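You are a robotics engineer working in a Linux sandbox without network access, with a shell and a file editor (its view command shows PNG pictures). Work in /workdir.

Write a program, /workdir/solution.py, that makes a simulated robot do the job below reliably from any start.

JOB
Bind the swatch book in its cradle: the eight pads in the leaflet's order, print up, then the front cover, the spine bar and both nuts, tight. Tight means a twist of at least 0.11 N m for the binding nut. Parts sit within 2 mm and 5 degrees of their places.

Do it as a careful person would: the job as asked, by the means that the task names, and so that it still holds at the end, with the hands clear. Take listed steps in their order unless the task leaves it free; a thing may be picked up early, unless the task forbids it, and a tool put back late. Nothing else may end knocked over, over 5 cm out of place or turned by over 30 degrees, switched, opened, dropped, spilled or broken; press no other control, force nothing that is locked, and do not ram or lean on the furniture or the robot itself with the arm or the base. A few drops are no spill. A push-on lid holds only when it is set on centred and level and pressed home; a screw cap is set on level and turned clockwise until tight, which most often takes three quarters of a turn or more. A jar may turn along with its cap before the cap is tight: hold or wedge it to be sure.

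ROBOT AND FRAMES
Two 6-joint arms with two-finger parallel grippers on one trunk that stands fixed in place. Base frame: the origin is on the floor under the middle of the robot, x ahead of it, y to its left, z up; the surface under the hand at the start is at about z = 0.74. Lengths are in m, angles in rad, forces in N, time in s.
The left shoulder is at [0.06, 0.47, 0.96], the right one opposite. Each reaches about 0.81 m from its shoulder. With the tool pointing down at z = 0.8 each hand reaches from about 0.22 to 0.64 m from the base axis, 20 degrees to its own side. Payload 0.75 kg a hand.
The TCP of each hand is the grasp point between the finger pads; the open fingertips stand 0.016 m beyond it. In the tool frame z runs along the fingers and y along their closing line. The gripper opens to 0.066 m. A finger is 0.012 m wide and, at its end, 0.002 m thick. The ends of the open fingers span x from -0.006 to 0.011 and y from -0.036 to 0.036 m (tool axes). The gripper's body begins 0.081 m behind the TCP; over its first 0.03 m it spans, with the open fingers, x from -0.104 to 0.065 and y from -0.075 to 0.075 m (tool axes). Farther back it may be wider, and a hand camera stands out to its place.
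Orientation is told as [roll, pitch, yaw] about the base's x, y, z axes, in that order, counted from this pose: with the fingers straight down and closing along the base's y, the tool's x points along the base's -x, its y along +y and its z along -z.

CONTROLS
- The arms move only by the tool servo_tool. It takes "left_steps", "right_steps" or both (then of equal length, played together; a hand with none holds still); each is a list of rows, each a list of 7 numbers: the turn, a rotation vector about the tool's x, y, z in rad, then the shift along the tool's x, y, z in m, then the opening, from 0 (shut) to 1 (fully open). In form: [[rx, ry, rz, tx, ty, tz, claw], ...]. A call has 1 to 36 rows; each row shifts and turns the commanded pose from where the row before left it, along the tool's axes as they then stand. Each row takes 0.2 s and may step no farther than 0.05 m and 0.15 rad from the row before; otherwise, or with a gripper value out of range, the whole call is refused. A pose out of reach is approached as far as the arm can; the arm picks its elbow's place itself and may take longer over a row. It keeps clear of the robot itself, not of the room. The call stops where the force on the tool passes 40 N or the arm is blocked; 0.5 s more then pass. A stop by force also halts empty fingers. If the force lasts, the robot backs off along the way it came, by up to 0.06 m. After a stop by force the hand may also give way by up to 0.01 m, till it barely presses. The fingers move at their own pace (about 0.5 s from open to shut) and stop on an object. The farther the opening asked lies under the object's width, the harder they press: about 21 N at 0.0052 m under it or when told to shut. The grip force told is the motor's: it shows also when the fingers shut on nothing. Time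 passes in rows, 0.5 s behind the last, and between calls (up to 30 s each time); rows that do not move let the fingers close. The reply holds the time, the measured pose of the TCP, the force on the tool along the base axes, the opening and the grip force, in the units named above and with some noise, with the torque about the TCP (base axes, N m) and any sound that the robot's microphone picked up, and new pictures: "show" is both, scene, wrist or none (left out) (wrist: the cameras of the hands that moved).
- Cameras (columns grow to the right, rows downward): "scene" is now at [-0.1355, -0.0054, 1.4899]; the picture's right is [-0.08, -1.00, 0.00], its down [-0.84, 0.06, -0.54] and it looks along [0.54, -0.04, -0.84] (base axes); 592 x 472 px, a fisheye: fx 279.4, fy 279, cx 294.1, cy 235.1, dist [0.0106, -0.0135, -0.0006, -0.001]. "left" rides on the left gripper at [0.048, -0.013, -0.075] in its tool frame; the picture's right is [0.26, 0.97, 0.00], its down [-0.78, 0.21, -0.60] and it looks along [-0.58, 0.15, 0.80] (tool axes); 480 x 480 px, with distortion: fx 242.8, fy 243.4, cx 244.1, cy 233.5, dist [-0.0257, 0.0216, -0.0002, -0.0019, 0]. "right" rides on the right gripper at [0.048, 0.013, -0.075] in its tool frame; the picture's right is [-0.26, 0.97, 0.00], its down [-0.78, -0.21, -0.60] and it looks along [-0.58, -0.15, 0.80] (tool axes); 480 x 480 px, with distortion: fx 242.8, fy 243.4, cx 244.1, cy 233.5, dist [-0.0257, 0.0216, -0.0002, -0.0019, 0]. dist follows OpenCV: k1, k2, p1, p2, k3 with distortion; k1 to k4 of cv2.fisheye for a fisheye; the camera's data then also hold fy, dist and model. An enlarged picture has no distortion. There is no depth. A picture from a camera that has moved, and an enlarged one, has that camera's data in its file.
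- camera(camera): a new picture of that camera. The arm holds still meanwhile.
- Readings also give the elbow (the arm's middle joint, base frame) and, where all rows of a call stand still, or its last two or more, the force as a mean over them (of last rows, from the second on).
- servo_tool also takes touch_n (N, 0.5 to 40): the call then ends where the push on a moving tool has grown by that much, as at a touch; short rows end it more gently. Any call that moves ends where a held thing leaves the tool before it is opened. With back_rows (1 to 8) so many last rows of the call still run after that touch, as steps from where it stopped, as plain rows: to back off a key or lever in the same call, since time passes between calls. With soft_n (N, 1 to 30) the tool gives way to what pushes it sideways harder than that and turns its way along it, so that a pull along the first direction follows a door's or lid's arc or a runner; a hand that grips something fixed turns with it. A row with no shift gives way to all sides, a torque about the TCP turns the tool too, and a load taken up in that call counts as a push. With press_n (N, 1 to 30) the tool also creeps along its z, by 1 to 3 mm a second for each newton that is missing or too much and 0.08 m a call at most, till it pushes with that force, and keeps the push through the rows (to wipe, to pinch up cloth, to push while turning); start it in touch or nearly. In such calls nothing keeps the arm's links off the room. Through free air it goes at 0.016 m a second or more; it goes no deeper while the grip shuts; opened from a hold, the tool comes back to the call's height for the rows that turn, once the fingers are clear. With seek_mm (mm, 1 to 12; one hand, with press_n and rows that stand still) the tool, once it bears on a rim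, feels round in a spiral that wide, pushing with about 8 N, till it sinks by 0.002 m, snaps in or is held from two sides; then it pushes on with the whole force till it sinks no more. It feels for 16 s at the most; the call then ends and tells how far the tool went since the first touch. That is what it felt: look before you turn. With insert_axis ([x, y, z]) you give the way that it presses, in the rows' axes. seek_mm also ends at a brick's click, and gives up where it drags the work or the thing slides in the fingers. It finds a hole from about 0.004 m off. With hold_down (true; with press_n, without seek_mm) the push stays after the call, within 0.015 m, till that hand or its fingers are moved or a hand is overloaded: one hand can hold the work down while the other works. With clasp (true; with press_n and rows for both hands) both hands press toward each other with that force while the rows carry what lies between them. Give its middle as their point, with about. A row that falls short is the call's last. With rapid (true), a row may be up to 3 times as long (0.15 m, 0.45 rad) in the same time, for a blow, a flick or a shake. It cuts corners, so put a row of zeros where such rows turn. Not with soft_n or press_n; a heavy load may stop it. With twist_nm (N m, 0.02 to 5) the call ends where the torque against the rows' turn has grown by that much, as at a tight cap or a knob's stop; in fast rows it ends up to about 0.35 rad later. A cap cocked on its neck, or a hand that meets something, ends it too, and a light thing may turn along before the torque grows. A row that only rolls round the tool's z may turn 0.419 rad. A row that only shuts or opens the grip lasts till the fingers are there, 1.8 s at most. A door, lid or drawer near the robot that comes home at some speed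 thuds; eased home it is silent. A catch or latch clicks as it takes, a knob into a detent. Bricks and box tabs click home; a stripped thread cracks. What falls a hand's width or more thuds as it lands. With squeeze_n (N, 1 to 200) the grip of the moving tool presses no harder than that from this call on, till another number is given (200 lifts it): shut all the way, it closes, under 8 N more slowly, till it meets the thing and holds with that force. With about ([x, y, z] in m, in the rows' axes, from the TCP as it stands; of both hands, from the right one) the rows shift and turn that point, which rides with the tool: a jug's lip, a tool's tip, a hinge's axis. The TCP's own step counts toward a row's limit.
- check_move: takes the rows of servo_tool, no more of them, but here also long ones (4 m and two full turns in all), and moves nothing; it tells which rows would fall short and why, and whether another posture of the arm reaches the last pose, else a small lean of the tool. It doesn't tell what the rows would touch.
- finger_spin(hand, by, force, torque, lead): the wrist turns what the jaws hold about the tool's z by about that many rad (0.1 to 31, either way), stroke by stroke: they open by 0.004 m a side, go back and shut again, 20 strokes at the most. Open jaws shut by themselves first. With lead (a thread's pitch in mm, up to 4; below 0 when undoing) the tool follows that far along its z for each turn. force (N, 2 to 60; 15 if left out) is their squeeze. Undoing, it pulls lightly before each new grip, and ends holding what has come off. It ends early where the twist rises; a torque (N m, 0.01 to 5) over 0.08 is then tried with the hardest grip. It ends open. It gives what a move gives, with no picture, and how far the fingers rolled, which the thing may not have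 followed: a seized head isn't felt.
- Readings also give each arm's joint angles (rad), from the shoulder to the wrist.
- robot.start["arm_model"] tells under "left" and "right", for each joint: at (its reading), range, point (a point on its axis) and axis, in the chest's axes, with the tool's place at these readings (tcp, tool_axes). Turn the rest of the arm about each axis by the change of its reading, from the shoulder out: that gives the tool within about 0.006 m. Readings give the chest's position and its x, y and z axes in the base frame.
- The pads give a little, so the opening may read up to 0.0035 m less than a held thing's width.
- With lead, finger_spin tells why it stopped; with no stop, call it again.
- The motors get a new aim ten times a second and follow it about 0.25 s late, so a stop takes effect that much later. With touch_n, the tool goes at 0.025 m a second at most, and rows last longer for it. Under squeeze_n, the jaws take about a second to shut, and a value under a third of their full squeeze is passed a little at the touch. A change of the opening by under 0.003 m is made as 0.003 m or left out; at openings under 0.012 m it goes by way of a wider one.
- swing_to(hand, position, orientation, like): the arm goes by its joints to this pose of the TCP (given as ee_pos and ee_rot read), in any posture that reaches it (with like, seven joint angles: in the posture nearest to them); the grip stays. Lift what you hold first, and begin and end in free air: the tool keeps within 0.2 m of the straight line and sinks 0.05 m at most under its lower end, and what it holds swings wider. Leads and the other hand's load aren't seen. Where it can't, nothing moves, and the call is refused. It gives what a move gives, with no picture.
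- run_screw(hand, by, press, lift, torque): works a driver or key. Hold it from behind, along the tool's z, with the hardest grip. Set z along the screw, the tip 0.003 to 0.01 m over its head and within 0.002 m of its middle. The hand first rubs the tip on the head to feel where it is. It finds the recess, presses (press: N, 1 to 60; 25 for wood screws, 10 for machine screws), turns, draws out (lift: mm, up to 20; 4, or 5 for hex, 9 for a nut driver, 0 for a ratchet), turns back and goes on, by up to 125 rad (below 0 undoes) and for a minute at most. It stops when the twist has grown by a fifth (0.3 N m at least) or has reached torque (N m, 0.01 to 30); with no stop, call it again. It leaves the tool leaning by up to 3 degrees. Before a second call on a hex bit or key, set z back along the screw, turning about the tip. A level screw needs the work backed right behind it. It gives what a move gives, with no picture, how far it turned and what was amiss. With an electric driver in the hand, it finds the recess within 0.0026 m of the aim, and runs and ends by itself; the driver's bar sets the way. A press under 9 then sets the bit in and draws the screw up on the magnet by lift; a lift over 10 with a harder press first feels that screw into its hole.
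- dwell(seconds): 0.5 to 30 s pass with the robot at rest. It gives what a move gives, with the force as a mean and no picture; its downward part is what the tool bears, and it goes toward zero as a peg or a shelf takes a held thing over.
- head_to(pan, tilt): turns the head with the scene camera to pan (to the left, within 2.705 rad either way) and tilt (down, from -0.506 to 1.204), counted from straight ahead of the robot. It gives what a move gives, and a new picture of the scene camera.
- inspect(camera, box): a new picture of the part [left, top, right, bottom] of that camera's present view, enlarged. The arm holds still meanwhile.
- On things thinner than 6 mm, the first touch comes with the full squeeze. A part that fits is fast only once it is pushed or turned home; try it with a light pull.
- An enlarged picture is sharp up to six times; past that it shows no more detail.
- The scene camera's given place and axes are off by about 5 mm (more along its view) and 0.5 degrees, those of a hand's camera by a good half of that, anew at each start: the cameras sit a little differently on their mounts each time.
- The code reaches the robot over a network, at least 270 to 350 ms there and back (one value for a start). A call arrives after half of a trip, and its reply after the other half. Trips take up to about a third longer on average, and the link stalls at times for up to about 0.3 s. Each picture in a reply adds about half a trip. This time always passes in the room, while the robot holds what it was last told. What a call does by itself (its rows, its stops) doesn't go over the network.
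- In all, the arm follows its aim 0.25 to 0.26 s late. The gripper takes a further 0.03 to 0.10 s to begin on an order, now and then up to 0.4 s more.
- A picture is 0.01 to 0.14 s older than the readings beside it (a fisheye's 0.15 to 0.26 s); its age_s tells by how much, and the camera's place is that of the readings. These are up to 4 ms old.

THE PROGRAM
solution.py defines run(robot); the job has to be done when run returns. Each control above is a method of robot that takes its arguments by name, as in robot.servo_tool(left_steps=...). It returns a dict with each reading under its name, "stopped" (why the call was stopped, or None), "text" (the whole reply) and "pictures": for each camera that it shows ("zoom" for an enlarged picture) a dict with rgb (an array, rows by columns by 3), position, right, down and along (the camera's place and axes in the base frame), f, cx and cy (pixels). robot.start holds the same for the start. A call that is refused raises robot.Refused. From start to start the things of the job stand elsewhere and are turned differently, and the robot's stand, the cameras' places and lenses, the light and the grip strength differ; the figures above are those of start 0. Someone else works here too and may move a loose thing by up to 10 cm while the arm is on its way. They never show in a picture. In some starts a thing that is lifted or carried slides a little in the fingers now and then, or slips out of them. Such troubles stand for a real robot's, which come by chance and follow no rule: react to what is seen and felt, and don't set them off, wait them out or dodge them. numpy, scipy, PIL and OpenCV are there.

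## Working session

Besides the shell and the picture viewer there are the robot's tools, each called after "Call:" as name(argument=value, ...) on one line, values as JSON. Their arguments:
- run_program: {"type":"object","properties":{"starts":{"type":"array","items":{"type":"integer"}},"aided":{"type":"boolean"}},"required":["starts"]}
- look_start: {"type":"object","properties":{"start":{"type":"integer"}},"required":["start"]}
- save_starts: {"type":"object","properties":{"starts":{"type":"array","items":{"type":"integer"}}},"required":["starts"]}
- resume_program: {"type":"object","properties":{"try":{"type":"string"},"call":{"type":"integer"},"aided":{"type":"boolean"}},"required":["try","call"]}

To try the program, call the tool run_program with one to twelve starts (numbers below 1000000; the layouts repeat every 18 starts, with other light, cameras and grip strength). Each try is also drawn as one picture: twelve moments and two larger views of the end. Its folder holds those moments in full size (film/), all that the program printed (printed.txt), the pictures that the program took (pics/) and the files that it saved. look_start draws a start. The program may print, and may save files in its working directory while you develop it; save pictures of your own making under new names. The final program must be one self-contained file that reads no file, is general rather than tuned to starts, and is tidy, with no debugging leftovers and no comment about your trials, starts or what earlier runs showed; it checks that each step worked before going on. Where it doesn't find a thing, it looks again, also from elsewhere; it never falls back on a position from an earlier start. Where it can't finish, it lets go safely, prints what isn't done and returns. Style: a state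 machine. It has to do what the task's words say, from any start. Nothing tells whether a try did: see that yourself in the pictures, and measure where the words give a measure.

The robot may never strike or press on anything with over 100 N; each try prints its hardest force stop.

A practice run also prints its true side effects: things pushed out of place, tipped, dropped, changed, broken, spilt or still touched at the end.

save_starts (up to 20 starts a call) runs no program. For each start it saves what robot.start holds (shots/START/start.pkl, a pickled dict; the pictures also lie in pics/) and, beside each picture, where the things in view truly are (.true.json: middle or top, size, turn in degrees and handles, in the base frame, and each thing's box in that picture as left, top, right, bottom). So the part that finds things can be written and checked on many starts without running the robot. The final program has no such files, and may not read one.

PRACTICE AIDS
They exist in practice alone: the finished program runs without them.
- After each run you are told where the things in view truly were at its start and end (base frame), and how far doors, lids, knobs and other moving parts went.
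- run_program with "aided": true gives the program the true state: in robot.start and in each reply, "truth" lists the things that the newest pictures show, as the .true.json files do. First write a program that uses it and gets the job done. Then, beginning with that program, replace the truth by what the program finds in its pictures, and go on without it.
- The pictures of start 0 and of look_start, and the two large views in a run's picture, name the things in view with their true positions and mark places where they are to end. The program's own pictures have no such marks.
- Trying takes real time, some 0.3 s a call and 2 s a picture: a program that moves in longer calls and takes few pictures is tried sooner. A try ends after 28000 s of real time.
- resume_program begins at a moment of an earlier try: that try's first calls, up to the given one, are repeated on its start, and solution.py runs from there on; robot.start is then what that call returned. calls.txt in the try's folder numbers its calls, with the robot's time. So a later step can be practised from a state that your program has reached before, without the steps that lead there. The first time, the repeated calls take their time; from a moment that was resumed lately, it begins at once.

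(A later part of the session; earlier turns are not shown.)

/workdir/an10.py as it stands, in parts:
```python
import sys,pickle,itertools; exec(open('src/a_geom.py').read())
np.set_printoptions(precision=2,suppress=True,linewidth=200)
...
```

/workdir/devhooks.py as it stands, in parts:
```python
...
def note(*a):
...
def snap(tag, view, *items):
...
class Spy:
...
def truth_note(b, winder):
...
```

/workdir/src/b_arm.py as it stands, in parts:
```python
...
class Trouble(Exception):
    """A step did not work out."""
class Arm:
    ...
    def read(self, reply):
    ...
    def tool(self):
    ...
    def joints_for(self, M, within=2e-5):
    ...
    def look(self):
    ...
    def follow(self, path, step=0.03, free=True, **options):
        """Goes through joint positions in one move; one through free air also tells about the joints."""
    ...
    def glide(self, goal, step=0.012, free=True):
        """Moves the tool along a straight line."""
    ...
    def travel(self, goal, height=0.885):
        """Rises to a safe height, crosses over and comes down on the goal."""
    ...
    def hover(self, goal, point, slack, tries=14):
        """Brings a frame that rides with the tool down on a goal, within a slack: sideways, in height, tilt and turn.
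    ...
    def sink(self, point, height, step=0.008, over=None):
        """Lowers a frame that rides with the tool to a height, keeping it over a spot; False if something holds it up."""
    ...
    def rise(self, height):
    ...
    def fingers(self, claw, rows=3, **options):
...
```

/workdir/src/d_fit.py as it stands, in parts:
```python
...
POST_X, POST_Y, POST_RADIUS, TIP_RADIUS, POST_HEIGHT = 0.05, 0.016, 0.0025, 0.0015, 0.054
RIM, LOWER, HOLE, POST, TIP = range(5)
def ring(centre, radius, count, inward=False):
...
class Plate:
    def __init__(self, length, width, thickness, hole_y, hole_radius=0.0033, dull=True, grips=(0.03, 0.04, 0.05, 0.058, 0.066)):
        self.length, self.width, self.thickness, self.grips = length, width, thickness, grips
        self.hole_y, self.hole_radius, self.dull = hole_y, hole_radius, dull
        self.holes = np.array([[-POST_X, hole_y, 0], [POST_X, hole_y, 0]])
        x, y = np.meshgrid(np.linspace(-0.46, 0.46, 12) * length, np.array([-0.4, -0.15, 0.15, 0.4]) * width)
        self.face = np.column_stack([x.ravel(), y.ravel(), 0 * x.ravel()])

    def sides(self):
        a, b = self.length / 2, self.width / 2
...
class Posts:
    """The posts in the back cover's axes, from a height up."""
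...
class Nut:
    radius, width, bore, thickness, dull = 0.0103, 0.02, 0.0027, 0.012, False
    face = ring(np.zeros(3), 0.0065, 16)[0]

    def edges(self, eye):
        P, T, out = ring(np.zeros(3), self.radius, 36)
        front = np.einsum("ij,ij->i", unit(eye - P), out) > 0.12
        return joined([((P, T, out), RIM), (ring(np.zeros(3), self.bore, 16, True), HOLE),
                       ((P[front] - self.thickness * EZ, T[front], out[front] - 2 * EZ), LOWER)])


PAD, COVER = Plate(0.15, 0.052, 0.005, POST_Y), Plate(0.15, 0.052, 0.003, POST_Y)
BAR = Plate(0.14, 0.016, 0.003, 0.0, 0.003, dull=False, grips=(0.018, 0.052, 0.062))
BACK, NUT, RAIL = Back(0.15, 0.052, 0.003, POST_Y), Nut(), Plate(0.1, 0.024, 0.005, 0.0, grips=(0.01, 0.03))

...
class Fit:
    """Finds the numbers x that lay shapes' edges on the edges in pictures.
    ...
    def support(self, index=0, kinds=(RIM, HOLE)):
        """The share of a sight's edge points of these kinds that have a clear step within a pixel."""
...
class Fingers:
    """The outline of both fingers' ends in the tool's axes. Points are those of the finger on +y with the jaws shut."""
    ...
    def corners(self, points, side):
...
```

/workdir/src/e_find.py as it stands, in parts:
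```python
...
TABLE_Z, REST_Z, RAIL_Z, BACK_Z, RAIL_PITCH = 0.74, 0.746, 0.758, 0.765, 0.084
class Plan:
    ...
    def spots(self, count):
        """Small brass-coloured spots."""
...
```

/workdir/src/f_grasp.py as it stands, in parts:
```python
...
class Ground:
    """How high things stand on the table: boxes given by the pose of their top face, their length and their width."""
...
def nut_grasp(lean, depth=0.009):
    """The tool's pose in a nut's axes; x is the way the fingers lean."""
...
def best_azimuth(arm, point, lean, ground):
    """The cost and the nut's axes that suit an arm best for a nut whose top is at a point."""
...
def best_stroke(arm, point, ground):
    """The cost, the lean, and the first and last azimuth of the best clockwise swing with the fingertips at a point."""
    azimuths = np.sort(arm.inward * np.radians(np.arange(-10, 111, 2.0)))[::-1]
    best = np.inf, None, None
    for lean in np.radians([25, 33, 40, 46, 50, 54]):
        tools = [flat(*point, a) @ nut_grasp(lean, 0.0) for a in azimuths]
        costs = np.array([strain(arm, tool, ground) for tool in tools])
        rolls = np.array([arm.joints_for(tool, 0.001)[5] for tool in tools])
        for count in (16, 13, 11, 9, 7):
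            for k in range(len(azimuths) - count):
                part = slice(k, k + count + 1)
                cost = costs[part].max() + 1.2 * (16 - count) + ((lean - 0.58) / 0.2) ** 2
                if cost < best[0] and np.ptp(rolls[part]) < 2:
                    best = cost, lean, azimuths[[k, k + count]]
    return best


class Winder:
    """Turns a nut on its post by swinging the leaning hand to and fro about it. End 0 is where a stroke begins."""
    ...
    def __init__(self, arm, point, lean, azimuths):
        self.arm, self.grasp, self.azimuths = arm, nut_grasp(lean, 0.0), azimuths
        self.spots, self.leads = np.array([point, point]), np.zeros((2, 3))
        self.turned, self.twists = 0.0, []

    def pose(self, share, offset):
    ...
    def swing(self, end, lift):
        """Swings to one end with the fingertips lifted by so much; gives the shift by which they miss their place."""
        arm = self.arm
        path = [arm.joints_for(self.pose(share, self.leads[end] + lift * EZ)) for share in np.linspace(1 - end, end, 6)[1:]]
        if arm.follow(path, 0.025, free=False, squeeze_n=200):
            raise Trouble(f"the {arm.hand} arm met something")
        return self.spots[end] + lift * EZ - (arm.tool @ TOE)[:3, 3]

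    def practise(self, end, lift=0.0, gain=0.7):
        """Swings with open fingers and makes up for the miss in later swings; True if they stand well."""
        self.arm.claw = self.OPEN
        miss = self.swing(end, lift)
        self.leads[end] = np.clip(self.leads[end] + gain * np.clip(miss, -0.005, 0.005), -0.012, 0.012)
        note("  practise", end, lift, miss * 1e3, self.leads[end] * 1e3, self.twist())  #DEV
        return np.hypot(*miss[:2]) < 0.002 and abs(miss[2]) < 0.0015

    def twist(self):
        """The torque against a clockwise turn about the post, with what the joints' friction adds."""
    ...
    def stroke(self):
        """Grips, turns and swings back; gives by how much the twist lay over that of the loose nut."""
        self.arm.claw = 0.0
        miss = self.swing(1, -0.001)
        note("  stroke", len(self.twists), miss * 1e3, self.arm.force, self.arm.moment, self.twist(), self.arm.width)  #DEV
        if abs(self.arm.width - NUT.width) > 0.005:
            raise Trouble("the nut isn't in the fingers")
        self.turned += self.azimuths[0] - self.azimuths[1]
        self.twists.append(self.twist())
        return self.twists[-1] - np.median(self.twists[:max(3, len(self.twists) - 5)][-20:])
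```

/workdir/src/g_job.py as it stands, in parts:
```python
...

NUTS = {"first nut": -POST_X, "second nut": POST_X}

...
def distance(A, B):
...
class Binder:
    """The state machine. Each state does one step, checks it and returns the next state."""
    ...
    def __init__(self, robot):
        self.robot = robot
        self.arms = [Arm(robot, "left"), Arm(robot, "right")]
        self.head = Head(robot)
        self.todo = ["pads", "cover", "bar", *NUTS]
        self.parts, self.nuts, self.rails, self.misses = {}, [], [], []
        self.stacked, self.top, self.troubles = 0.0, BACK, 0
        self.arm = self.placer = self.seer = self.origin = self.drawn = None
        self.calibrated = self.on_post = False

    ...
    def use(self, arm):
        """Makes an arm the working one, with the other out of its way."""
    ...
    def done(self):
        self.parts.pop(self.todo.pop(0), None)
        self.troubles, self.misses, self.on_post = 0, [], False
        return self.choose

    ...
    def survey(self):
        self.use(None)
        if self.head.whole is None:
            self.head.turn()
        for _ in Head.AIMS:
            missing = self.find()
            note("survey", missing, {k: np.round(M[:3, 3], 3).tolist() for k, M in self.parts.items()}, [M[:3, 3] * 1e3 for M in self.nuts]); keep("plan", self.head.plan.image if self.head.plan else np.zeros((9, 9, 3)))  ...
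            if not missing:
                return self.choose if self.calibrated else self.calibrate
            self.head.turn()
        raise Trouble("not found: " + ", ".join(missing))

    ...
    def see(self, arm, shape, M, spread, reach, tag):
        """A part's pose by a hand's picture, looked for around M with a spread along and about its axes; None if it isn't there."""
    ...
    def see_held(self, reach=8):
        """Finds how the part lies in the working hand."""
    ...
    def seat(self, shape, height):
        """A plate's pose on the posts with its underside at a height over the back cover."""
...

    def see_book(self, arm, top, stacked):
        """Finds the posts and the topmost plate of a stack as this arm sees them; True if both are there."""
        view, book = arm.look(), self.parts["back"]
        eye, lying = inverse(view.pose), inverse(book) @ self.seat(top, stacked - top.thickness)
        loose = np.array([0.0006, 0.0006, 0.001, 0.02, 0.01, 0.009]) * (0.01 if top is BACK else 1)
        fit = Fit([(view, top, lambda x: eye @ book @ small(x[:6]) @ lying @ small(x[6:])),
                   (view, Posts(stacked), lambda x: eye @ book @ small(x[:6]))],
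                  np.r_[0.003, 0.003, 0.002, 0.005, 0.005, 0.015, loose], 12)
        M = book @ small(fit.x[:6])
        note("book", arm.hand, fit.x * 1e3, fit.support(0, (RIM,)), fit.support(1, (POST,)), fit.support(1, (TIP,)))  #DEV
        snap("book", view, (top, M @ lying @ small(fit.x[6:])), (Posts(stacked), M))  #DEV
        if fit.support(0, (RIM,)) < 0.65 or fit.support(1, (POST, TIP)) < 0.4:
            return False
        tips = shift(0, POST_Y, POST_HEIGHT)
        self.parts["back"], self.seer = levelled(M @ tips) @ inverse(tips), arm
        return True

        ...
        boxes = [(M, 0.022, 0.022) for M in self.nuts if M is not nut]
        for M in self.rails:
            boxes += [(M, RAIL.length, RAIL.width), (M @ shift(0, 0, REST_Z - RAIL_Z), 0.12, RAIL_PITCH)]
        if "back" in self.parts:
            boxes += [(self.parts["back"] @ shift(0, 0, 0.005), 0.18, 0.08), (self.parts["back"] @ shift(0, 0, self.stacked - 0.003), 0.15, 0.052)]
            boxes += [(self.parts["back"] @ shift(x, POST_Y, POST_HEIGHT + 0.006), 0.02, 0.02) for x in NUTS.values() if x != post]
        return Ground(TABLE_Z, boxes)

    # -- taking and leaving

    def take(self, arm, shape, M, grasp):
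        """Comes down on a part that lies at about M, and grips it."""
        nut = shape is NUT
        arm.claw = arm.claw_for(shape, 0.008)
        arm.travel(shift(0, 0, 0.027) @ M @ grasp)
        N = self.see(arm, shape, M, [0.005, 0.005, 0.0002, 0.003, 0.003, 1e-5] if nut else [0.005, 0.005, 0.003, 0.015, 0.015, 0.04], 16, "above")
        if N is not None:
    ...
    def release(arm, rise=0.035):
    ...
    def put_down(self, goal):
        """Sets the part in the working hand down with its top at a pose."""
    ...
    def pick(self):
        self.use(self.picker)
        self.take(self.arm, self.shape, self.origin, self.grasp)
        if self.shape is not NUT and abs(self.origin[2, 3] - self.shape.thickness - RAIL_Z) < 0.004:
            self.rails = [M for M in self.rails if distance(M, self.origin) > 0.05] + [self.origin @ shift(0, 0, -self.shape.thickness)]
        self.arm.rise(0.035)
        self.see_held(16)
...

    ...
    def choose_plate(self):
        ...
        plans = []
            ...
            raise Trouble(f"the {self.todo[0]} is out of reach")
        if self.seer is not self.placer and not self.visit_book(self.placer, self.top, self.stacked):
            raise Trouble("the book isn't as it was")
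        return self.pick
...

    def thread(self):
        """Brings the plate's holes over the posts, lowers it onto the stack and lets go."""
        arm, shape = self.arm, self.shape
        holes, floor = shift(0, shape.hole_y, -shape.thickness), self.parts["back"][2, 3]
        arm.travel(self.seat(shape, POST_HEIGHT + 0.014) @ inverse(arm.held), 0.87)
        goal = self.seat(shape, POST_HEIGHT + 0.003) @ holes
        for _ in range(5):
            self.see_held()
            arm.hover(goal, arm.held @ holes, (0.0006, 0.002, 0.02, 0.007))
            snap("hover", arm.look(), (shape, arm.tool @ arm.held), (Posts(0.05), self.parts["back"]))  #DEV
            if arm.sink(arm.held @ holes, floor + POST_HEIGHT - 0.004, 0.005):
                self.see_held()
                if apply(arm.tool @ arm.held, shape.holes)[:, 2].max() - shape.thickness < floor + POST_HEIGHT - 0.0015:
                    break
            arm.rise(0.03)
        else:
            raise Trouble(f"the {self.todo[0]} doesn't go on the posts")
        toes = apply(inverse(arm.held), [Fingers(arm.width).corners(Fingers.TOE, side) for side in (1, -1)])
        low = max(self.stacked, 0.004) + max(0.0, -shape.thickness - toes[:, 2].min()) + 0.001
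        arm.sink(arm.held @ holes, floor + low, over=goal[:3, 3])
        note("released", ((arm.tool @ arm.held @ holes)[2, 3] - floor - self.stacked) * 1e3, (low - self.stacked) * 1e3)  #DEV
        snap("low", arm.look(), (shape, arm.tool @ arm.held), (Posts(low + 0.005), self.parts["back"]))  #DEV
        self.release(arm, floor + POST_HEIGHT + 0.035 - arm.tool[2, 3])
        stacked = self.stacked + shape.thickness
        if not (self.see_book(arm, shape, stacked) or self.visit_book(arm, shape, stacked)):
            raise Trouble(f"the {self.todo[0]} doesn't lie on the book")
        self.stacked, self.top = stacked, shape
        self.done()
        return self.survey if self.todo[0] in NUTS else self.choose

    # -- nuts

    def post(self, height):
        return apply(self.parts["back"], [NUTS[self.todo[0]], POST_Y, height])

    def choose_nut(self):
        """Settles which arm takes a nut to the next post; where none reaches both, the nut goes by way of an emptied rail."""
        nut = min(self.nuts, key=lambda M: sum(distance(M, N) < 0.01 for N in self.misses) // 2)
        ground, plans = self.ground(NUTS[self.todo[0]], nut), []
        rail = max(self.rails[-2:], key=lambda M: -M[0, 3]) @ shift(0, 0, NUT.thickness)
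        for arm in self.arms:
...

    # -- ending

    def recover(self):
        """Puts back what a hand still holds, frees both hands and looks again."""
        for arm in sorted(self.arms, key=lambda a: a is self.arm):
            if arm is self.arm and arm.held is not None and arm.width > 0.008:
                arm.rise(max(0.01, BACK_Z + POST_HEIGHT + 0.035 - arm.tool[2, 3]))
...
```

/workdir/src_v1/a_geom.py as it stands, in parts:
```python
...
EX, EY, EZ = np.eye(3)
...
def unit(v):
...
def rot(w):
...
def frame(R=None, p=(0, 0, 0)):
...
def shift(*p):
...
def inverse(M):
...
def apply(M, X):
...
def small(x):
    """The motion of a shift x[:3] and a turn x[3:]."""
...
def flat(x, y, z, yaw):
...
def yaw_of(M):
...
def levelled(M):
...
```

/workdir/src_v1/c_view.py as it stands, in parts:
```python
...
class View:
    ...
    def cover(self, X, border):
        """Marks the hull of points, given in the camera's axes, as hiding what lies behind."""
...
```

```bash
cd /workdir && cp -r src src_v2 && python3 - <<'EOF'
import re
def sub(path, a, b, n=1):
    s = open(path).read()
    assert s.count(a) >= 1, (path, a)
    if n == 1: assert s.count(a) == 1, (path, a, s.count(a))
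    open(path, 'w').write(s.replace(a, b))
D, F, G, B = 'src/d_fit.py', 'src/f_grasp.py', 'src/g_job.py', 'src/b_arm.py'
sub(D, "Plate(0.1, 0.024, 0.005", "Plate(0.1, 0.032, 0.005")
sub(D, """        self.face = np.column_stack([x.ravel(), y.ravel(), 0 * x.ravel()])
""", """        self.face = np.column_stack([x.ravel(), y.ravel(), 0 * x.ravel()])
        self.hull = np.array([[x * length, y * width, z] for x in np.linspace(-0.5, 0.5, 7) for y in (-0.5, 0.5) for z in (0, -thickness)])
""")
sub(D, """    face = ring(np.zeros(3), 0.0065, 16)[0]
""", """    face = ring(np.zeros(3), 0.0065, 16)[0]
    hull = np.vstack([ring(np.zeros(3), radius, 12)[0], ring(-thickness * EZ, radius, 12)[0]])
""")
s = open(G).read()
a, b = s.index("    def see_book(self"), s.index("    # -- taking and leaving")
s = s[:a] + '''    def see_book(self, arm, top, stacked, places=(-POST_X, POST_X)):
        """Finds posts and the topmost plate of a stack as this arm sees them; True if all of them are there."""
        view, book = arm.look(), self.parts["back"]
        eye, tips = inverse(view.pose), shift(np.mean(places), POST_Y, POST_HEIGHT)
        for name in NUTS.keys() - self.todo:
            view.cover(apply(eye @ book @ shift(NUTS[name], POST_Y, stacked + NUT.thickness), NUT.hull), 3)
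        if arm.held is not None:
            view.cover(apply(eye @ arm.tool @ arm.held, self.shape.hull), 3)
        lying = inverse(book) @ self.seat(top, stacked - top.thickness)
        loose = np.array([0.0006, 0.0006, 0.001, 0.02, 0.01, 0.009]) * {BACK: 0.01, BAR: 0.6}.get(top, 1)

        def place(x):
            return book @ tips @ small(x[:6]) @ inverse(tips)

        fit = Fit([(view, top, lambda x: eye @ place(x) @ lying @ small(x[6:]))]
                  + [(view, Posts(stacked, [post]), lambda x: eye @ place(x)) for post in places],
                  np.r_[0.003, 0.003, 0.0015, 0.005, 0.005, 0.015, loose], 12)
        posts = [fit.support(k + 1, (POST, TIP)) for k in range(len(places))]
        note("book", arm.hand, fit.x * 1e3, fit.support(0, (RIM,)), posts, [fit.support(k + 1, (TIP,)) for k in range(len(places))])  #DEV
        snap("book", view, (top, place(fit.x) @ lying @ small(fit.x[6:])), (Posts(stacked, places), place(fit.x)))  #DEV
        if fit.support(0, (RIM,)) < 0.6 or min(posts) < 0.35:
            return False
        self.parts["back"], self.seer = levelled(place(fit.x) @ tips) @ inverse(tips), arm if len(places) > 1 else None
        return True

    def viewpoint(self, arm, tool):
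        """A tool pose over the book, tipped up about its camera as far as it takes to have both posts well in view."""
        eye = shift((tool @ arm.mount)[:3, 3])
        tips = apply(self.parts["back"], Posts(0.0).feet + POST_HEIGHT * EZ)
        for pitch in np.arange(0.0, 0.35, 0.03):
            M = eye @ frame(rot(pitch * unit(np.cross(tool[:3, 2], EZ)))) @ inverse(eye) @ tool
            X = apply(inverse(M @ arm.mount), tips)
            if (np.abs(X[:, :2]) < 0.72 * X[:, 2:]).all():
                break
        return M

    def visit_book(self, arm, top, stacked, grasp):
        """Looks at the book from one place after another, near those for a grasp; True once it is seen as expected."""
        self.use(arm)
        beside = 0.0 if arm.held is None else -0.024
        for along, aside, up in ((0.0, 0.0, 0.035), (0.01, -0.012, 0.045), (-0.01, 0.008, 0.028)):
            arm.travel(self.viewpoint(arm, self.seat(PAD, POST_HEIGHT + up) @ shift(along, beside + aside, 0) @ grasp), 0.85)
            if self.see_book(arm, top, stacked):
                return True
        return False

    def ground(self, post=None, nuts=()):
        """What is known to stand on the table, with these loose nuts and without the nut on one post."""
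        boxes = [(M, 0.022, 0.022) for M in nuts]
        for M in self.rails:
            boxes += [(M, RAIL.length, RAIL.width), (M @ shift(0, 0, REST_Z - RAIL_Z), 0.12, RAIL_PITCH)]
        if "back" in self.parts:
            boxes += [(self.parts["back"] @ shift(0, 0, 0.005), 0.18, 0.08), (self.parts["back"] @ shift(0, 0, self.stacked - 0.003), 0.15, 0.052)]
            boxes += [(self.parts["back"] @ shift(x, POST_Y, POST_HEIGHT + 0.006), 0.02, 0.02) for x in NUTS.values() if x != post]
        return Ground(TABLE_Z, boxes)

''' + s[b:]
a, b = s.index("    def thread(self"), s.index("    # -- ending")
s = s[:a] + '''    def thread(self):
        """Brings the plate's holes over the posts, lowers it onto the stack and lets go."""
        arm, shape = self.arm, self.shape
        holes = shift(0, shape.hole_y, -shape.thickness)
        for turn in (0.0, 0.0, 0.006, -0.006):
            floor, goal = self.parts["back"][2, 3], self.seat(shape, POST_HEIGHT + 0.003) @ holes @ flat(0, 0, 0, turn)
            arm.travel(shift(0, 0, 0.011) @ goal @ inverse(arm.held @ holes), 0.87)
            self.see_held(12)
            arm.hover(goal, arm.held @ holes, (0.0006, 0.002, 0.02, 0.006))
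            snap("hover", arm.look(), (shape, arm.tool @ arm.held), (Posts(0.05), self.parts["back"]))  #DEV
            sunk = arm.sink(arm.held @ holes, floor + POST_HEIGHT - 0.004, 0.005)
            self.see_held(12)
            if sunk and apply(arm.tool @ arm.held, shape.holes)[:, 2].max() - shape.thickness < floor + POST_HEIGHT - 0.0015:
                break
            arm.rise(0.03)
            self.see_held(12)
            self.visit_book(arm, self.top, self.stacked, shift(0, POST_Y - shape.hole_y, 0) @ inverse(arm.held))
        else:
            raise Trouble(f"the {self.todo[0]} doesn't go on the posts")
        toes = apply(inverse(arm.held), [Fingers(arm.width).corners(Fingers.TOE, side) for side in (1, -1)])
        low = max(self.stacked, 0.004) + max(0.0, -shape.thickness - toes[:, 2].min()) + 0.001
        arm.sink(arm.held @ holes, floor + low, over=goal[:3, 3])
        note("released", ((arm.tool @ arm.held @ holes)[2, 3] - floor - self.stacked) * 1e3, (low - self.stacked) * 1e3)  #DEV
        self.release(arm, floor + POST_HEIGHT + 0.03 - arm.tool[2, 3])
        return self.check_plate

    def check_plate(self):
        """Sees that the plate has gone down on the stack."""
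        stacked = self.stacked + self.shape.thickness
        self.arm.claw = 1.0
        if not self.visit_book(self.arm, self.shape, stacked, self.placing):
            raise Trouble(f"the {self.todo[0]} doesn't lie on the book")
        self.stacked, self.top = stacked, self.shape
        self.done()
        return self.survey if self.todo[0] in NUTS else self.choose

    # -- nuts

    def post(self, height):
        return apply(self.parts["back"], [NUTS[self.todo[0]], POST_Y, height])

    def choose_nut(self):
        """Settles which arm takes a nut to the next post; where none reaches both, the nut goes by way of an emptied rail."""
        nut = min(self.nuts, key=lambda M: sum(distance(M, N) < 0.01 for N in self.misses) // 2)
        self.nuts = [M for M in self.nuts if M is not nut]
        ground, plans = self.ground(NUTS[self.todo[0]], self.nuts), []
        rail = min(self.rails, key=lambda M: np.hypot(M[0, 3] - 0.35, M[1, 3])) @ shift(0, 0, NUT.thickness)
        for arm in self.arms:
            for lean in np.radians([25, 33, 38, 42, 45]):
                cost, origin = best_azimuth(arm, nut[:3, 3], lean, ground)
                cost += ((lean - 0.58) / 0.2) ** 2
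                for placer, point, extra in ((arm, self.post(self.stacked + 0.017), 0), (None, rail[:3, 3], 12)):
                    if np.isfinite(cost) and (placer or distance(nut, rail) > 0.02):
                        more, goal = best_azimuth(arm, point, lean, ground)
                        plans.append((cost + more + extra, arm, origin, nut_grasp(lean), placer, goal))
        cost, self.picker, self.origin, self.grasp, self.placer, self.placing = min(plans, key=lambda p: p[0], default=[np.inf] * 6)
        if np.isinf(cost):
            self.misses += [nut, nut]
            raise Trouble("the nut is out of reach")
        note("nut plan", cost, self.picker.hand, bool(self.placer), np.degrees([np.arccos(-self.grasp[2, 2]), yaw_of(self.origin), yaw_of(self.placing)]))  #DEV
        return self.pick

    def relay_nut(self):
        self.put_down(self.placing)
        self.nuts.insert(0, self.placing)
        return self.choose_nut

    def set_nut(self):
        """Lowers the nut over the post's tip, down to the thread. A touch beside the bore tells the height of the tip."""
        arm, azimuth = self.arm, yaw_of(self.placing)
        bottom = shift(0, 0, -NUT.thickness)

        def over_tip(height, back=0.0, aside=0.0):
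            return flat(*self.post(POST_HEIGHT + height), azimuth) @ shift(-back, aside, 0)

        def lower(aside, slack):
            arm.hover(over_tip(0.004, aside=aside), arm.held @ bottom, (slack, 0.002, 0.02, 0.03))
            arm.sink(arm.held @ bottom, self.post(POST_HEIGHT - 0.009)[2], 0.002)
            note("nut depth", (self.post(POST_HEIGHT) - (arm.tool @ arm.held @ bottom)[:3, 3]) * 1e3); snap("sunk", arm.look(), (NUT, arm.tool @ arm.held))  #DEV
            return (arm.tool @ arm.held @ bottom)[2, 3]

        for back in (0.03, 0.036, 0.024, 0.03, 0.02):
            arm.travel(over_tip(0.012, back) @ inverse(arm.held @ bottom), 0.87)
            self.see_held(10)
            if not self.see_book(arm, BAR, self.stacked, [NUTS[self.todo[0]]]):
                continue
            arm.glide(over_tip(0.012, aside=0.0065) @ inverse(arm.held @ bottom))
            tip = lower(0.0065, 0.001)
            if tip < self.post(POST_HEIGHT - 0.007)[2]:
                arm.rise(0.025)
                continue
            arm.rise(0.012)
            self.see_held(10)
            if lower(0.0, 0.0005) < tip - 0.0015:
                self.release(arm, 0.025)
                self.on_post = True
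                return self.screw
            arm.rise(0.02)
        raise Trouble("the nut doesn't go on the post")

    def centre(self, winder, end, top):
        """Sees the nut from one end of the stroke and moves that end onto it."""
        M = self.see(self.arm, NUT, flat(*winder.spots[end, :2], top, 0), [0.002, 0.002, 0.0002, 0.01, 0.01, 1e-5], 12, "nut")
        if M is not None:
            winder.spots[end, :2] = M[:2, 3]
        return M is not None

    def screw(self):
        """Turns the nut down, stroke by stroke, until it twists back hard."""
        if SKIP[0]: self.todo[:] = self.todo[:2 if self.todo[0] == "first nut" else 1]; return self.done()  #DEV
        point, ground = self.post(self.stacked + 0.0025), self.ground(NUTS[self.todo[0]], self.nuts)
        cost, lean, azimuths, arm = min(((*best_stroke(arm, point, ground), arm) for arm in self.arms), key=lambda p: p[0] + 2 * (p[3] is not self.arm))
        if np.isinf(cost):
            raise Trouble("the post is out of reach")
        note("stroke plan", arm.hand, cost, np.degrees([lean, *azimuths]))  #DEV
        self.use(arm)
        winder = Winder(arm, point, lean, azimuths)
        arm.claw = Winder.OPEN
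        arm.travel(winder.pose(0, 0.022 * EZ), 0.87)
        top, seen = self.post(self.stacked + NUT.thickness + max(0.0, 0.0047 - PITCH * self.turns))[2], []
        for lift in (0.018, 0.009, 0.004, 0.001):
            for end in (1, 0):
                winder.practise(end, lift)
                if lift > 0.005:
                    seen.append(self.centre(winder, end, top))
            if lift > 0.005 and not any(seen):
                self.on_post = False
                raise Trouble("the nut isn't on its post")
        firm = int(self.todo[0] == "first nut again")
        while firm < 2:
            if self.turns > 12:
                raise Trouble("the nut doesn't get tight")
            for _ in range(4):
                if winder.practise(0, gain=0.4):
                    break
                winder.practise(1)
            firm = firm + 1 if winder.stroke() > 0.15 else 0
            self.turns += (azimuths[0] - azimuths[1]) / (2 * np.pi)
            truth_note(self, winder)  #DEV
        arm.fingers(Winder.OPEN)
        arm.rise(0.03)
        return self.done()

''' + s[b:]
open(G, 'w').write(s)
sub(G, 'NUTS = {"first nut": -POST_X, "second nut": POST_X}', 'NUTS = {"first nut": -POST_X, "second nut": POST_X, "first nut again": -POST_X}\nPITCH = 0.0008')
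sub(G, "self.stacked, self.top, self.troubles = 0.0, BACK, 0", "self.stacked, self.top, self.troubles, self.turns = 0.0, BACK, 0, 0.0")
sub(G, """        self.troubles, self.misses, self.on_post = 0, [], False
""", """        self.on_post = self.todo == ["first nut again"]
        self.troubles, self.misses, self.turns = 0, [], self.turns * self.on_post
""")
sub(G, "if self.shape is not NUT and abs(self.origin[2, 3]", "if self.shape in (PAD, COVER) and abs(self.origin[2, 3]")
sub(G, """        if self.seer is not self.placer and not self.visit_book(self.placer, self.top, self.stacked):
""", """        self.placer.claw = 1.0
        if self.seer is not self.placer and not self.visit_book(self.placer, self.top, self.stacked, self.placing):
""")
# winder
sub(F, "for count in (16, 13, 11, 9, 7):", "for count in (24, 20, 16, 13, 11, 9, 7):")
sub(F, "1.2 * (16 - count)", "40 * (24 / count - 1) / 3")
sub(F, "self.turned, self.twists = 0.0, []", "self.twists = []")
sub(F, """        path = [arm.joints_for(self.pose(share, self.leads[end] + lift * EZ)) for share in np.linspace(1 - end, end, 6)[1:]]
        if arm.follow(path, 0.025, free=False, squeeze_n=200):""", """        shares = np.linspace(1 - end, end, 2 + int(np.ptp(self.azimuths) / 0.115))[1:]
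        if arm.follow([arm.joints_for(self.pose(share, self.leads[end] + lift * EZ)) for share in shares], 0.04, free=False, squeeze_n=200):""")
sub(F, """        miss = self.swing(end, lift)
        self.leads""", """        miss = self.swing(end, lift)
        if end == 1:
            self.twists.append(self.twist())
        self.leads""")
sub(F, '''        """Grips, turns and swings back; gives by how much the twist lay over that of the loose nut."""''', '''        """Grips and turns; gives by how much the twist lay over that of the earlier swings."""''')
sub(F, """        self.turned += self.azimuths[0] - self.azimuths[1]
""", "")
sub(F, "self.twists[:max(3, len(self.twists) - 5)][-20:]", "self.twists[:max(4, len(self.twists) - 5)][-20:]")
EOF
cat >> devhooks.py <<'EOF'
SKIP = [False]
EOF
cat > m2.py <<'EOF'

def run(robot):
    SKIP[0] = True
    Binder(Spy(robot)).run()
EOF
cat t12.py; grep -n -E "practise|stroke" runs/032_start16/log.txt | head -40; grep -n -E "practise|stroke" runs/032_start16/log.txt | sed -n 140,175p
```

```text
exec(open('t8.py').read().split("if __name__")[0].replace("sorted(glob.glob('/workdir/src/*.py'))","X"))
class R: start=pickle.load(open('shots/0/start.pkl','rb'))
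arms=[Arm(R,h) for h in('left','right')]
last=[None]
def note(*a): last[0]=a[-1]
for n in (3,11,15,4,6,16,2,9):
    tr=truth(n); back=flat(*CR[n],.765,-np.pi/2); print(n,CR[n])
    for i,k in enumerate(PAD_COLOURS+['front cover','spine bar']):
        t=tr.get(k+' swatch pad',tr.get(k)); sh={8:COVER,9:BAR}.get(i,PAD)
        if not t: continue
        M=flat(*t[0]['centre'][:2],.758+sh.thickness,np.radians(t[0]['yaw'])); h=.005*i
        seats=[back@shift(0,POST_Y-sh.hole_y,z+sh.thickness) for z in (h+.003,.057)]
        o=''; t0=time.time()
        for a in arms:
            for poses,room,nr in (([M]+seats,.006,0),([M],.011,.05),(seats,.006,0)):
                c,_=best_grasp(a,sh,poses,room,nr); o+=' %5.1f %-14s'%(c,str(last[0]).replace(' ',''))
            o+=' |'
        if n in (3,11) or i in (0,2,5): print('  %-7s'%k[:7],np.array(t[0]['centre'][:2]),o,'%.1fs'%(time.time()-t0))
    for e in (1,-1):
        p=apply(back,[e*.05,.016,.0485]); o=''
        g=Ground(.765,[(back@shift(0,0,.045),.15,.052),(back@shift(-e*.05,.016,.06),.02,.02)]); t0=time.time()
        for a in arms:
            c,l,az=best_stroke(a,p,g); o+=' | '+a.hand+(' %.1f lean %.0f %.0f..%.0f'%(c,*np.degrees([l,*az])) if l else ' -')
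            o+=' place '+' '.join('%d:%.1f'%(l,best_azimuth(a,p+.017*EZ,np.radians(l),g)[0]) for l in (33,40,45))
        print('   post',p,o,'%.1fs'%(time.time()-t0))
413: 432 stroke plan left 0.0004083 [ 33.  10. -22.]
414: 436   practise 1 0.018 [3.03 1.38 7.97] [2.12 0.96 3.5 ] 0.07194
416: 438   practise 0 0.018 [-0.45  0.78 -0.44] [-0.31  0.54 -0.31] -0.1767
418: 440   practise 1 0.009 [ 0.65 -0.07  5.33] [2.58 0.91 7.  ] 0.07755
420: 442   practise 0 0.009 [ 0.44 -0.27  0.26] [-0.    0.36 -0.12] -0.1298
422: 444   practise 1 0.004 [0.78 0.36 1.99] [3.12 1.16 8.39] 0.06578
423: 445   practise 0 0.004 [-0.01 -0.06 -0.59] [-0.01  0.31 -0.54] -0.1327
424: 446   practise 1 0.001 [ 0.54 -0.21 -0.47] [3.5  1.01 8.06] 0.03334
425: 447   practise 0 0.001 [ 0.12 -0.54  0.16] [ 0.07 -0.06 -0.43] -0.1264
426: 448   practise 0 0 [-0.55  0.93 -0.45] [-0.15  0.31 -0.61] -0.1721
427: 449   stroke 0 [-1.01 -0.66 -0.84] [ 8.  -6.4 -1.9] [0.26 0.07 0.06] 0.07081 0.0177
428: 450   practise 0 0 [-0.83  0.18 -0.18] [-0.48  0.39 -0.68] -0.1338
429: 451   stroke 1 [-0.66  0.59 -0.97] [ 8.9 -7.4 -3.2] [0.12 0.07 0.04] 0.06754 0.0186
430: 452   practise 0 0 [-0.19  0.1   0.25] [-0.56  0.43 -0.58] -0.1662
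431: 453   stroke 2 [-0.03  0.36 -0.81] [ 9.  -6.7 -2.8] [0.15 0.08 0.07] 0.09449 0.0189
432: 454   practise 0 0 [-0.03  0.24 -0.22] [-0.57  0.52 -0.67] -0.2014
433: 455   stroke 3 [-0.32  0.17 -0.88] [ 8.5 -5.7 -2.7] [0.23 0.09 0.07] 0.08574 0.0177
434: 456   practise 0 0 [0.08 0.34 0.51] [-0.54  0.66 -0.46] -0.1444
435: 457   stroke 4 [ 0.39  0.03 -0.46] [ 8.5 -6.4 -2.8] [0.18 0.06 0.  ] 0.02353 0.0184
436: 458   practise 0 0 [0.4  0.27 0.33] [-0.38  0.77 -0.33] -0.1405
437: 459   stroke 5 [-0.15 -0.   -0.26] [ 9.  -6.9 -3.2] [0.15 0.05 0.08] 0.1024 0.0189
438: 460   practise 0 0 [ 0.62 -0.26  0.04] [-0.13  0.66 -0.32] -0.1585
439: 461   stroke 6 [-0.33 -0.02 -0.83] [ 9.3 -6.8 -2.7] [0.17 0.06 0.08] 0.09947 0.0182
440: 462   practise 0 0 [ 0.15 -0.31 -0.6 ] [-0.07  0.54 -0.56] -0.1442
441: 463   stroke 7 [-0.06  0.38 -1.12] [ 7.8 -6.  -2.5] [0.16 0.14 0.04] 0.06338 0.0177
443: 465   practise 0 0 [0.12 0.03 0.31] [-0.02  0.55 -0.44] -0.1926
444: 466   stroke 8 [-0.04  0.24 -0.57] [ 8.5 -7.3 -3.2] [0.12 0.04 0.04] 0.06922 0.0186
445: 467   practise 0 0 [-0.18 -0.33  0.12] [-0.1   0.42 -0.39] -0.1295
446: 468   stroke 9 [-0.18  0.03 -0.79] [ 7.8 -7.1 -2.8] [0.13 0.08 0.06] 0.08696 0.0186
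447: 469   practise 0 0 [-0.83  0.22  0.19] [-0.43  0.51 -0.31] -0.1412
448: 470   stroke 10 [-0.66  0.61 -0.96] [ 8.8 -6.  -2.7] [0.12 0.04 0.02] 0.03834 0.0177
449: 471   practise 0 0 [ 0.44 -0.2  -0.36] [-0.26  0.43 -0.46] -0.1868
450: 472   stroke 11 [-0.74 -0.27 -1.17] [ 7.9 -6.6 -3.1] [0.1  0.08 0.07] 0.08707 0.0184
451: 473   practise 0 0 [-0.51  0.09  0.12] [-0.46  0.46 -0.41] -0.1828
452: 474   stroke 12 [-0.52  0.26 -1.02] [ 8.5 -6.9 -3.1] [0.18 0.08 0.02] 0.0438 0.0189
453: 475   practise 0 0 [0.41 0.27 0.41] [-0.3   0.57 -0.24] -0.1426
454: 476   stroke 13 [-0.09 -0.16 -0.18] [ 8.8 -7.3 -3.6] [0.19 0.06 0.05] 0.07483 0.0177
455: 477   practise 0 0 [ 0.12 -0.03 -0.07] [-0.25  0.56 -0.27] -0.1204
456: 478   stroke 14 [ 0.12  0.24 -0.95] [ 7.1 -6.9 -1.9] [0.17 0.11 0.07] 0.1018 0.0184
457: 479   practise 0 0 [ 0.37 -0.29 -0.17] [-0.1   0.44 -0.34] -0.193
564: 586   practise 0 0 [ 0.43 -0.03 -0.05] [-0.3   0.12 -0.23] -0.1758
565: 587   stroke 65 [-0.37 -0.11 -0.91] [ 8.2 -6.6 -3.3] [0.16 0.06 0.06] 0.0809 0.0177
566: 588   practise 0 0 [-0.39 -0.2  -0.89] [-0.45  0.04 -0.58] -0.211
567: 589   stroke 66 [-0.75  0.32 -1.34] [ 8.7 -6.3 -1.8] [0.16 0.12 0.06] 0.07875 0.0186
568: 590   practise 0 0 [-0.51  0.15  0.08] [-0.66  0.1  -0.55] -0.1474
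569: 591   stroke 67 [-0.    0.18 -0.5 ] [10.3 -8.  -5.5] [0.17 0.03 0.08] 0.1106 0.0186
570: 592   practise 0 0 [ 0.24 -0.15  0.28] [-0.56  0.03 -0.44] -0.1768
571: 593   stroke 68 [-0.82  0.39 -1.38] [ 8.8 -6.6 -2.8] [0.23 0.08 0.17] 0.1904 0.0177
572: 594   practise 0 0 [-0.93 -0.56 -0.15] [-0.94 -0.19 -0.5 ] -0.1291
573: 595   stroke 69 [-1.11  0.37 -0.94] [ 8.4 -6.5 -3.9] [0.21 0.05 0.24] 0.2592 0.0184
574: 596   practise 0 0 [-0.21 -0.15  0.09] [-1.02 -0.25 -0.46] -0.1396
575: 597   stroke 70 [-0.98  0.44 -1.23] [ 9.7 -8.2 -4. ] [0.25 0.07 0.35] 0.3773 0.0177
611: 639 stroke plan left 1.762 [ 40.  -4. -36.]
612: 644   practise 1 0.018 [1.68 2.58 8.47] [1.18 1.81 3.5 ] 0.06243
614: 646   practise 0 0.018 [-0.17  3.08 -2.63] [-0.12  2.16 -1.84] -0.2331
616: 648   practise 1 0.009 [-0.16  0.65  5.73] [1.07 2.26 7.  ] -0.00593
618: 650   practise 0 0.009 [-0.45  0.77 -0.85] [-0.43  2.69 -2.44] -0.1682
620: 652   practise 1 0.004 [1.44 1.41 1.25] [2.07 3.25 7.88] 0.1092
621: 653   practise 0 0.004 [-0.31 -0.22 -0.8 ] [-0.65  2.54 -3.  ] -0.1407
622: 654   practise 1 0.001 [-0.04 -0.78 -0.37] [2.05 2.7  7.62] 0.05044
623: 655   practise 0 0.001 [-1.28 -0.59 -0.04] [-1.55  2.13 -3.02] -0.2037
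624: 656   practise 0 0 [0.97 0.43 0.28] [-1.16  2.3  -2.91] -0.2415
625: 657   stroke 0 [-0.01  0.43 -0.26] [  9.2 -10.   -3.6] [ 0.2   0.11 -0.01] 0.01911 0.0177
626: 658   practise 0 0 [0.84 0.17 0.16] [-0.83  2.37 -2.84] -0.1922
627: 659   stroke 1 [-0.22  0.06 -0.63] [ 7.7 -7.8 -2.5] [0.18 0.16 0.02] 0.03547 0.0186
628: 660   practise 0 0 [ 0.43  0.4  -0.1 ] [-0.66  2.53 -2.88] -0.1867
629: 661   stroke 2 [-0.9   0.24 -0.87] [ 9.  -8.8 -2.7] [0.16 0.14 0.02] 0.0314 0.0186
630: 662   practise 0 0 [ 0.02  0.09 -0.21] [-0.65  2.57 -2.97] -0.2215
631: 663   stroke 3 [-0.16  0.58 -0.63] [10.2 -9.9 -3.4] [0.22 0.02 0.02] 0.04289 0.0177
632: 664   practise 0 0 [0.03 0.06 0.27] [-0.64  2.59 -2.86] -0.2149
633: 665   stroke 4 [-0.21  0.76 -0.91] [ 8.2 -9.4 -2.4] [0.22 0.08 0.  ] 0.02976 0.0184
634: 666   practise 0 0 [-0.23 -0.08 -0.81] [-0.73  2.56 -3.19] -0.179
635: 667   stroke 5 [-0.18  0.43 -0.28] [ 7.9 -7.4 -3.7] [0.13 0.11 0.02] 0.03447 0.0189
636: 668   practise 0 0 [0.27 0.66 0.47] [-0.62  2.82 -3.  ] -0.1713
637: 669   stroke 6 [-0.07  0.46 -0.88] [ 6.7 -7.5 -2.8] [0.18 0.07 0.06] 0.08217 0.0177
638: 670   practise 0 0 [-0.41 -0.35  0.08] [-0.79  2.68 -2.96] -0.1606
```

```bash
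cd /workdir && cat > ed.py <<'EOF'
D, F, G, B, E, C, A = 'src/d_fit.py', 'src/f_grasp.py', 'src/g_job.py', 'src/b_arm.py', 'src/e_find.py', 'src/c_view.py', 'src/a_geom.py'
def sub(path, a, b):
    s = open(path).read()
    assert s.count(a) == 1, (path, a, s.count(a))
    open(path, 'w').write(s.replace(a, b))
def span(path, a, b, new):
    s = open(path).read()
    i = s.index(a); j = s.index(b, i) if b else len(s)
    open(path, 'w').write(s[:i] + new + s[j:])
EOF
python3 - <<'EOF'
from ed import *
sub(G, """        beside = 0.0 if arm.held is None else -0.024
""", """        arm.claw = 1.0
""")
sub(G, "shift(along, beside + aside, 0)", "shift(along, aside, 0)")
sub(G, """            self.see_held(12)
            self.visit_book(arm, self.top, self.stacked, shift(0, POST_Y - shape.hole_y, 0) @ inverse(arm.held))
""", "")
sub(G, "        self.arm.claw = 1.0\n        if not self.visit_book", "        if not self.visit_book")
sub(G, "        self.placer.claw = 1.0\n", "")
sub(G, '''        """Puts back what a hand still holds, frees both hands and looks again."""
''', '''        """Puts back what a hand still holds, frees both hands and looks again."""
        self.seer = None
''')
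sub(G, """        self.use(None)
        if self.head.whole is None:""", """        self.use(None)
        if self.head.whole is None:""")
sub(G, """            if not missing:
                return self.choose if""", """            truth_all(self)  #DEV
            if not missing:
                return self.choose if""")
EOF
cat >> devhooks.py <<'EOF'
def truth_all(b):
    if 'truth' not in b.robot.start: return
    seen = b.robot.__dict__.setdefault('first', {})
    for x in b.robot.__dict__.get('truth', []):
        key = (x['name'], tuple(np.round(x['centre'], 2)))
        if key not in seen:
            seen[key] = 1; note('   truth', x['name'], x['centre'], x.get('yaw'), x.get('tilt'))
_tp = trouble_picture
def trouble_picture(b):
    _tp(b); truth_all(b)
EOF
sh build.sh m2.py && python3 -c "import solution" && python3 - <<'EOF'
import json,glob
print(open(glob.glob('/workdir/shots/0/pics/*scene.true.json')[0]).read()[:900])
EOF
```

```text
{"time_s": 0.0, "things": [{"name": "purple swatch pad", "centre": [0.484, -0.3, 0.76], "size": [0.15, 0.052, 0.005], "yaw": -98.0, "tilt": 0, "foot_top_z": [0.758, 0.763], "box": [343, 186, 386, 200]}, {"name": "blue swatch pad", "centre": [0.4, 0.081, 0.76], "size": [0.15, 0.052, 0.005], "yaw": -84.0, "tilt": 0, "foot_top_z": [0.758, 0.763], "box": [233, 209, 280, 230]}, {"name": "green swatch pad", "centre": [0.566, 0.1, 0.76], "size": [0.15, 0.052, 0.005], "yaw": -84.0, "tilt": 0, "foot_top_z": [0.758, 0.763], "box": [230, 174, 273, 192]}, {"name": "yellow swatch pad", "centre": [0.317, -0.278, 0.76], "size": [0.15, 0.052, 0.005], "yaw": -98.0, "tilt": 0, "foot_top_z": [0.758, 0.763], "box": [346, 225, 392, 242]}, {"name": "orange swatch pad", "centre": [0.316, 0.071, 0.76], "size": [0.15, 0.052, 0.005], "yaw": -84.0, "tilt":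 0, "foot_top_z": [0.758, 0.763], "box": [235, 230, 285, 25
```

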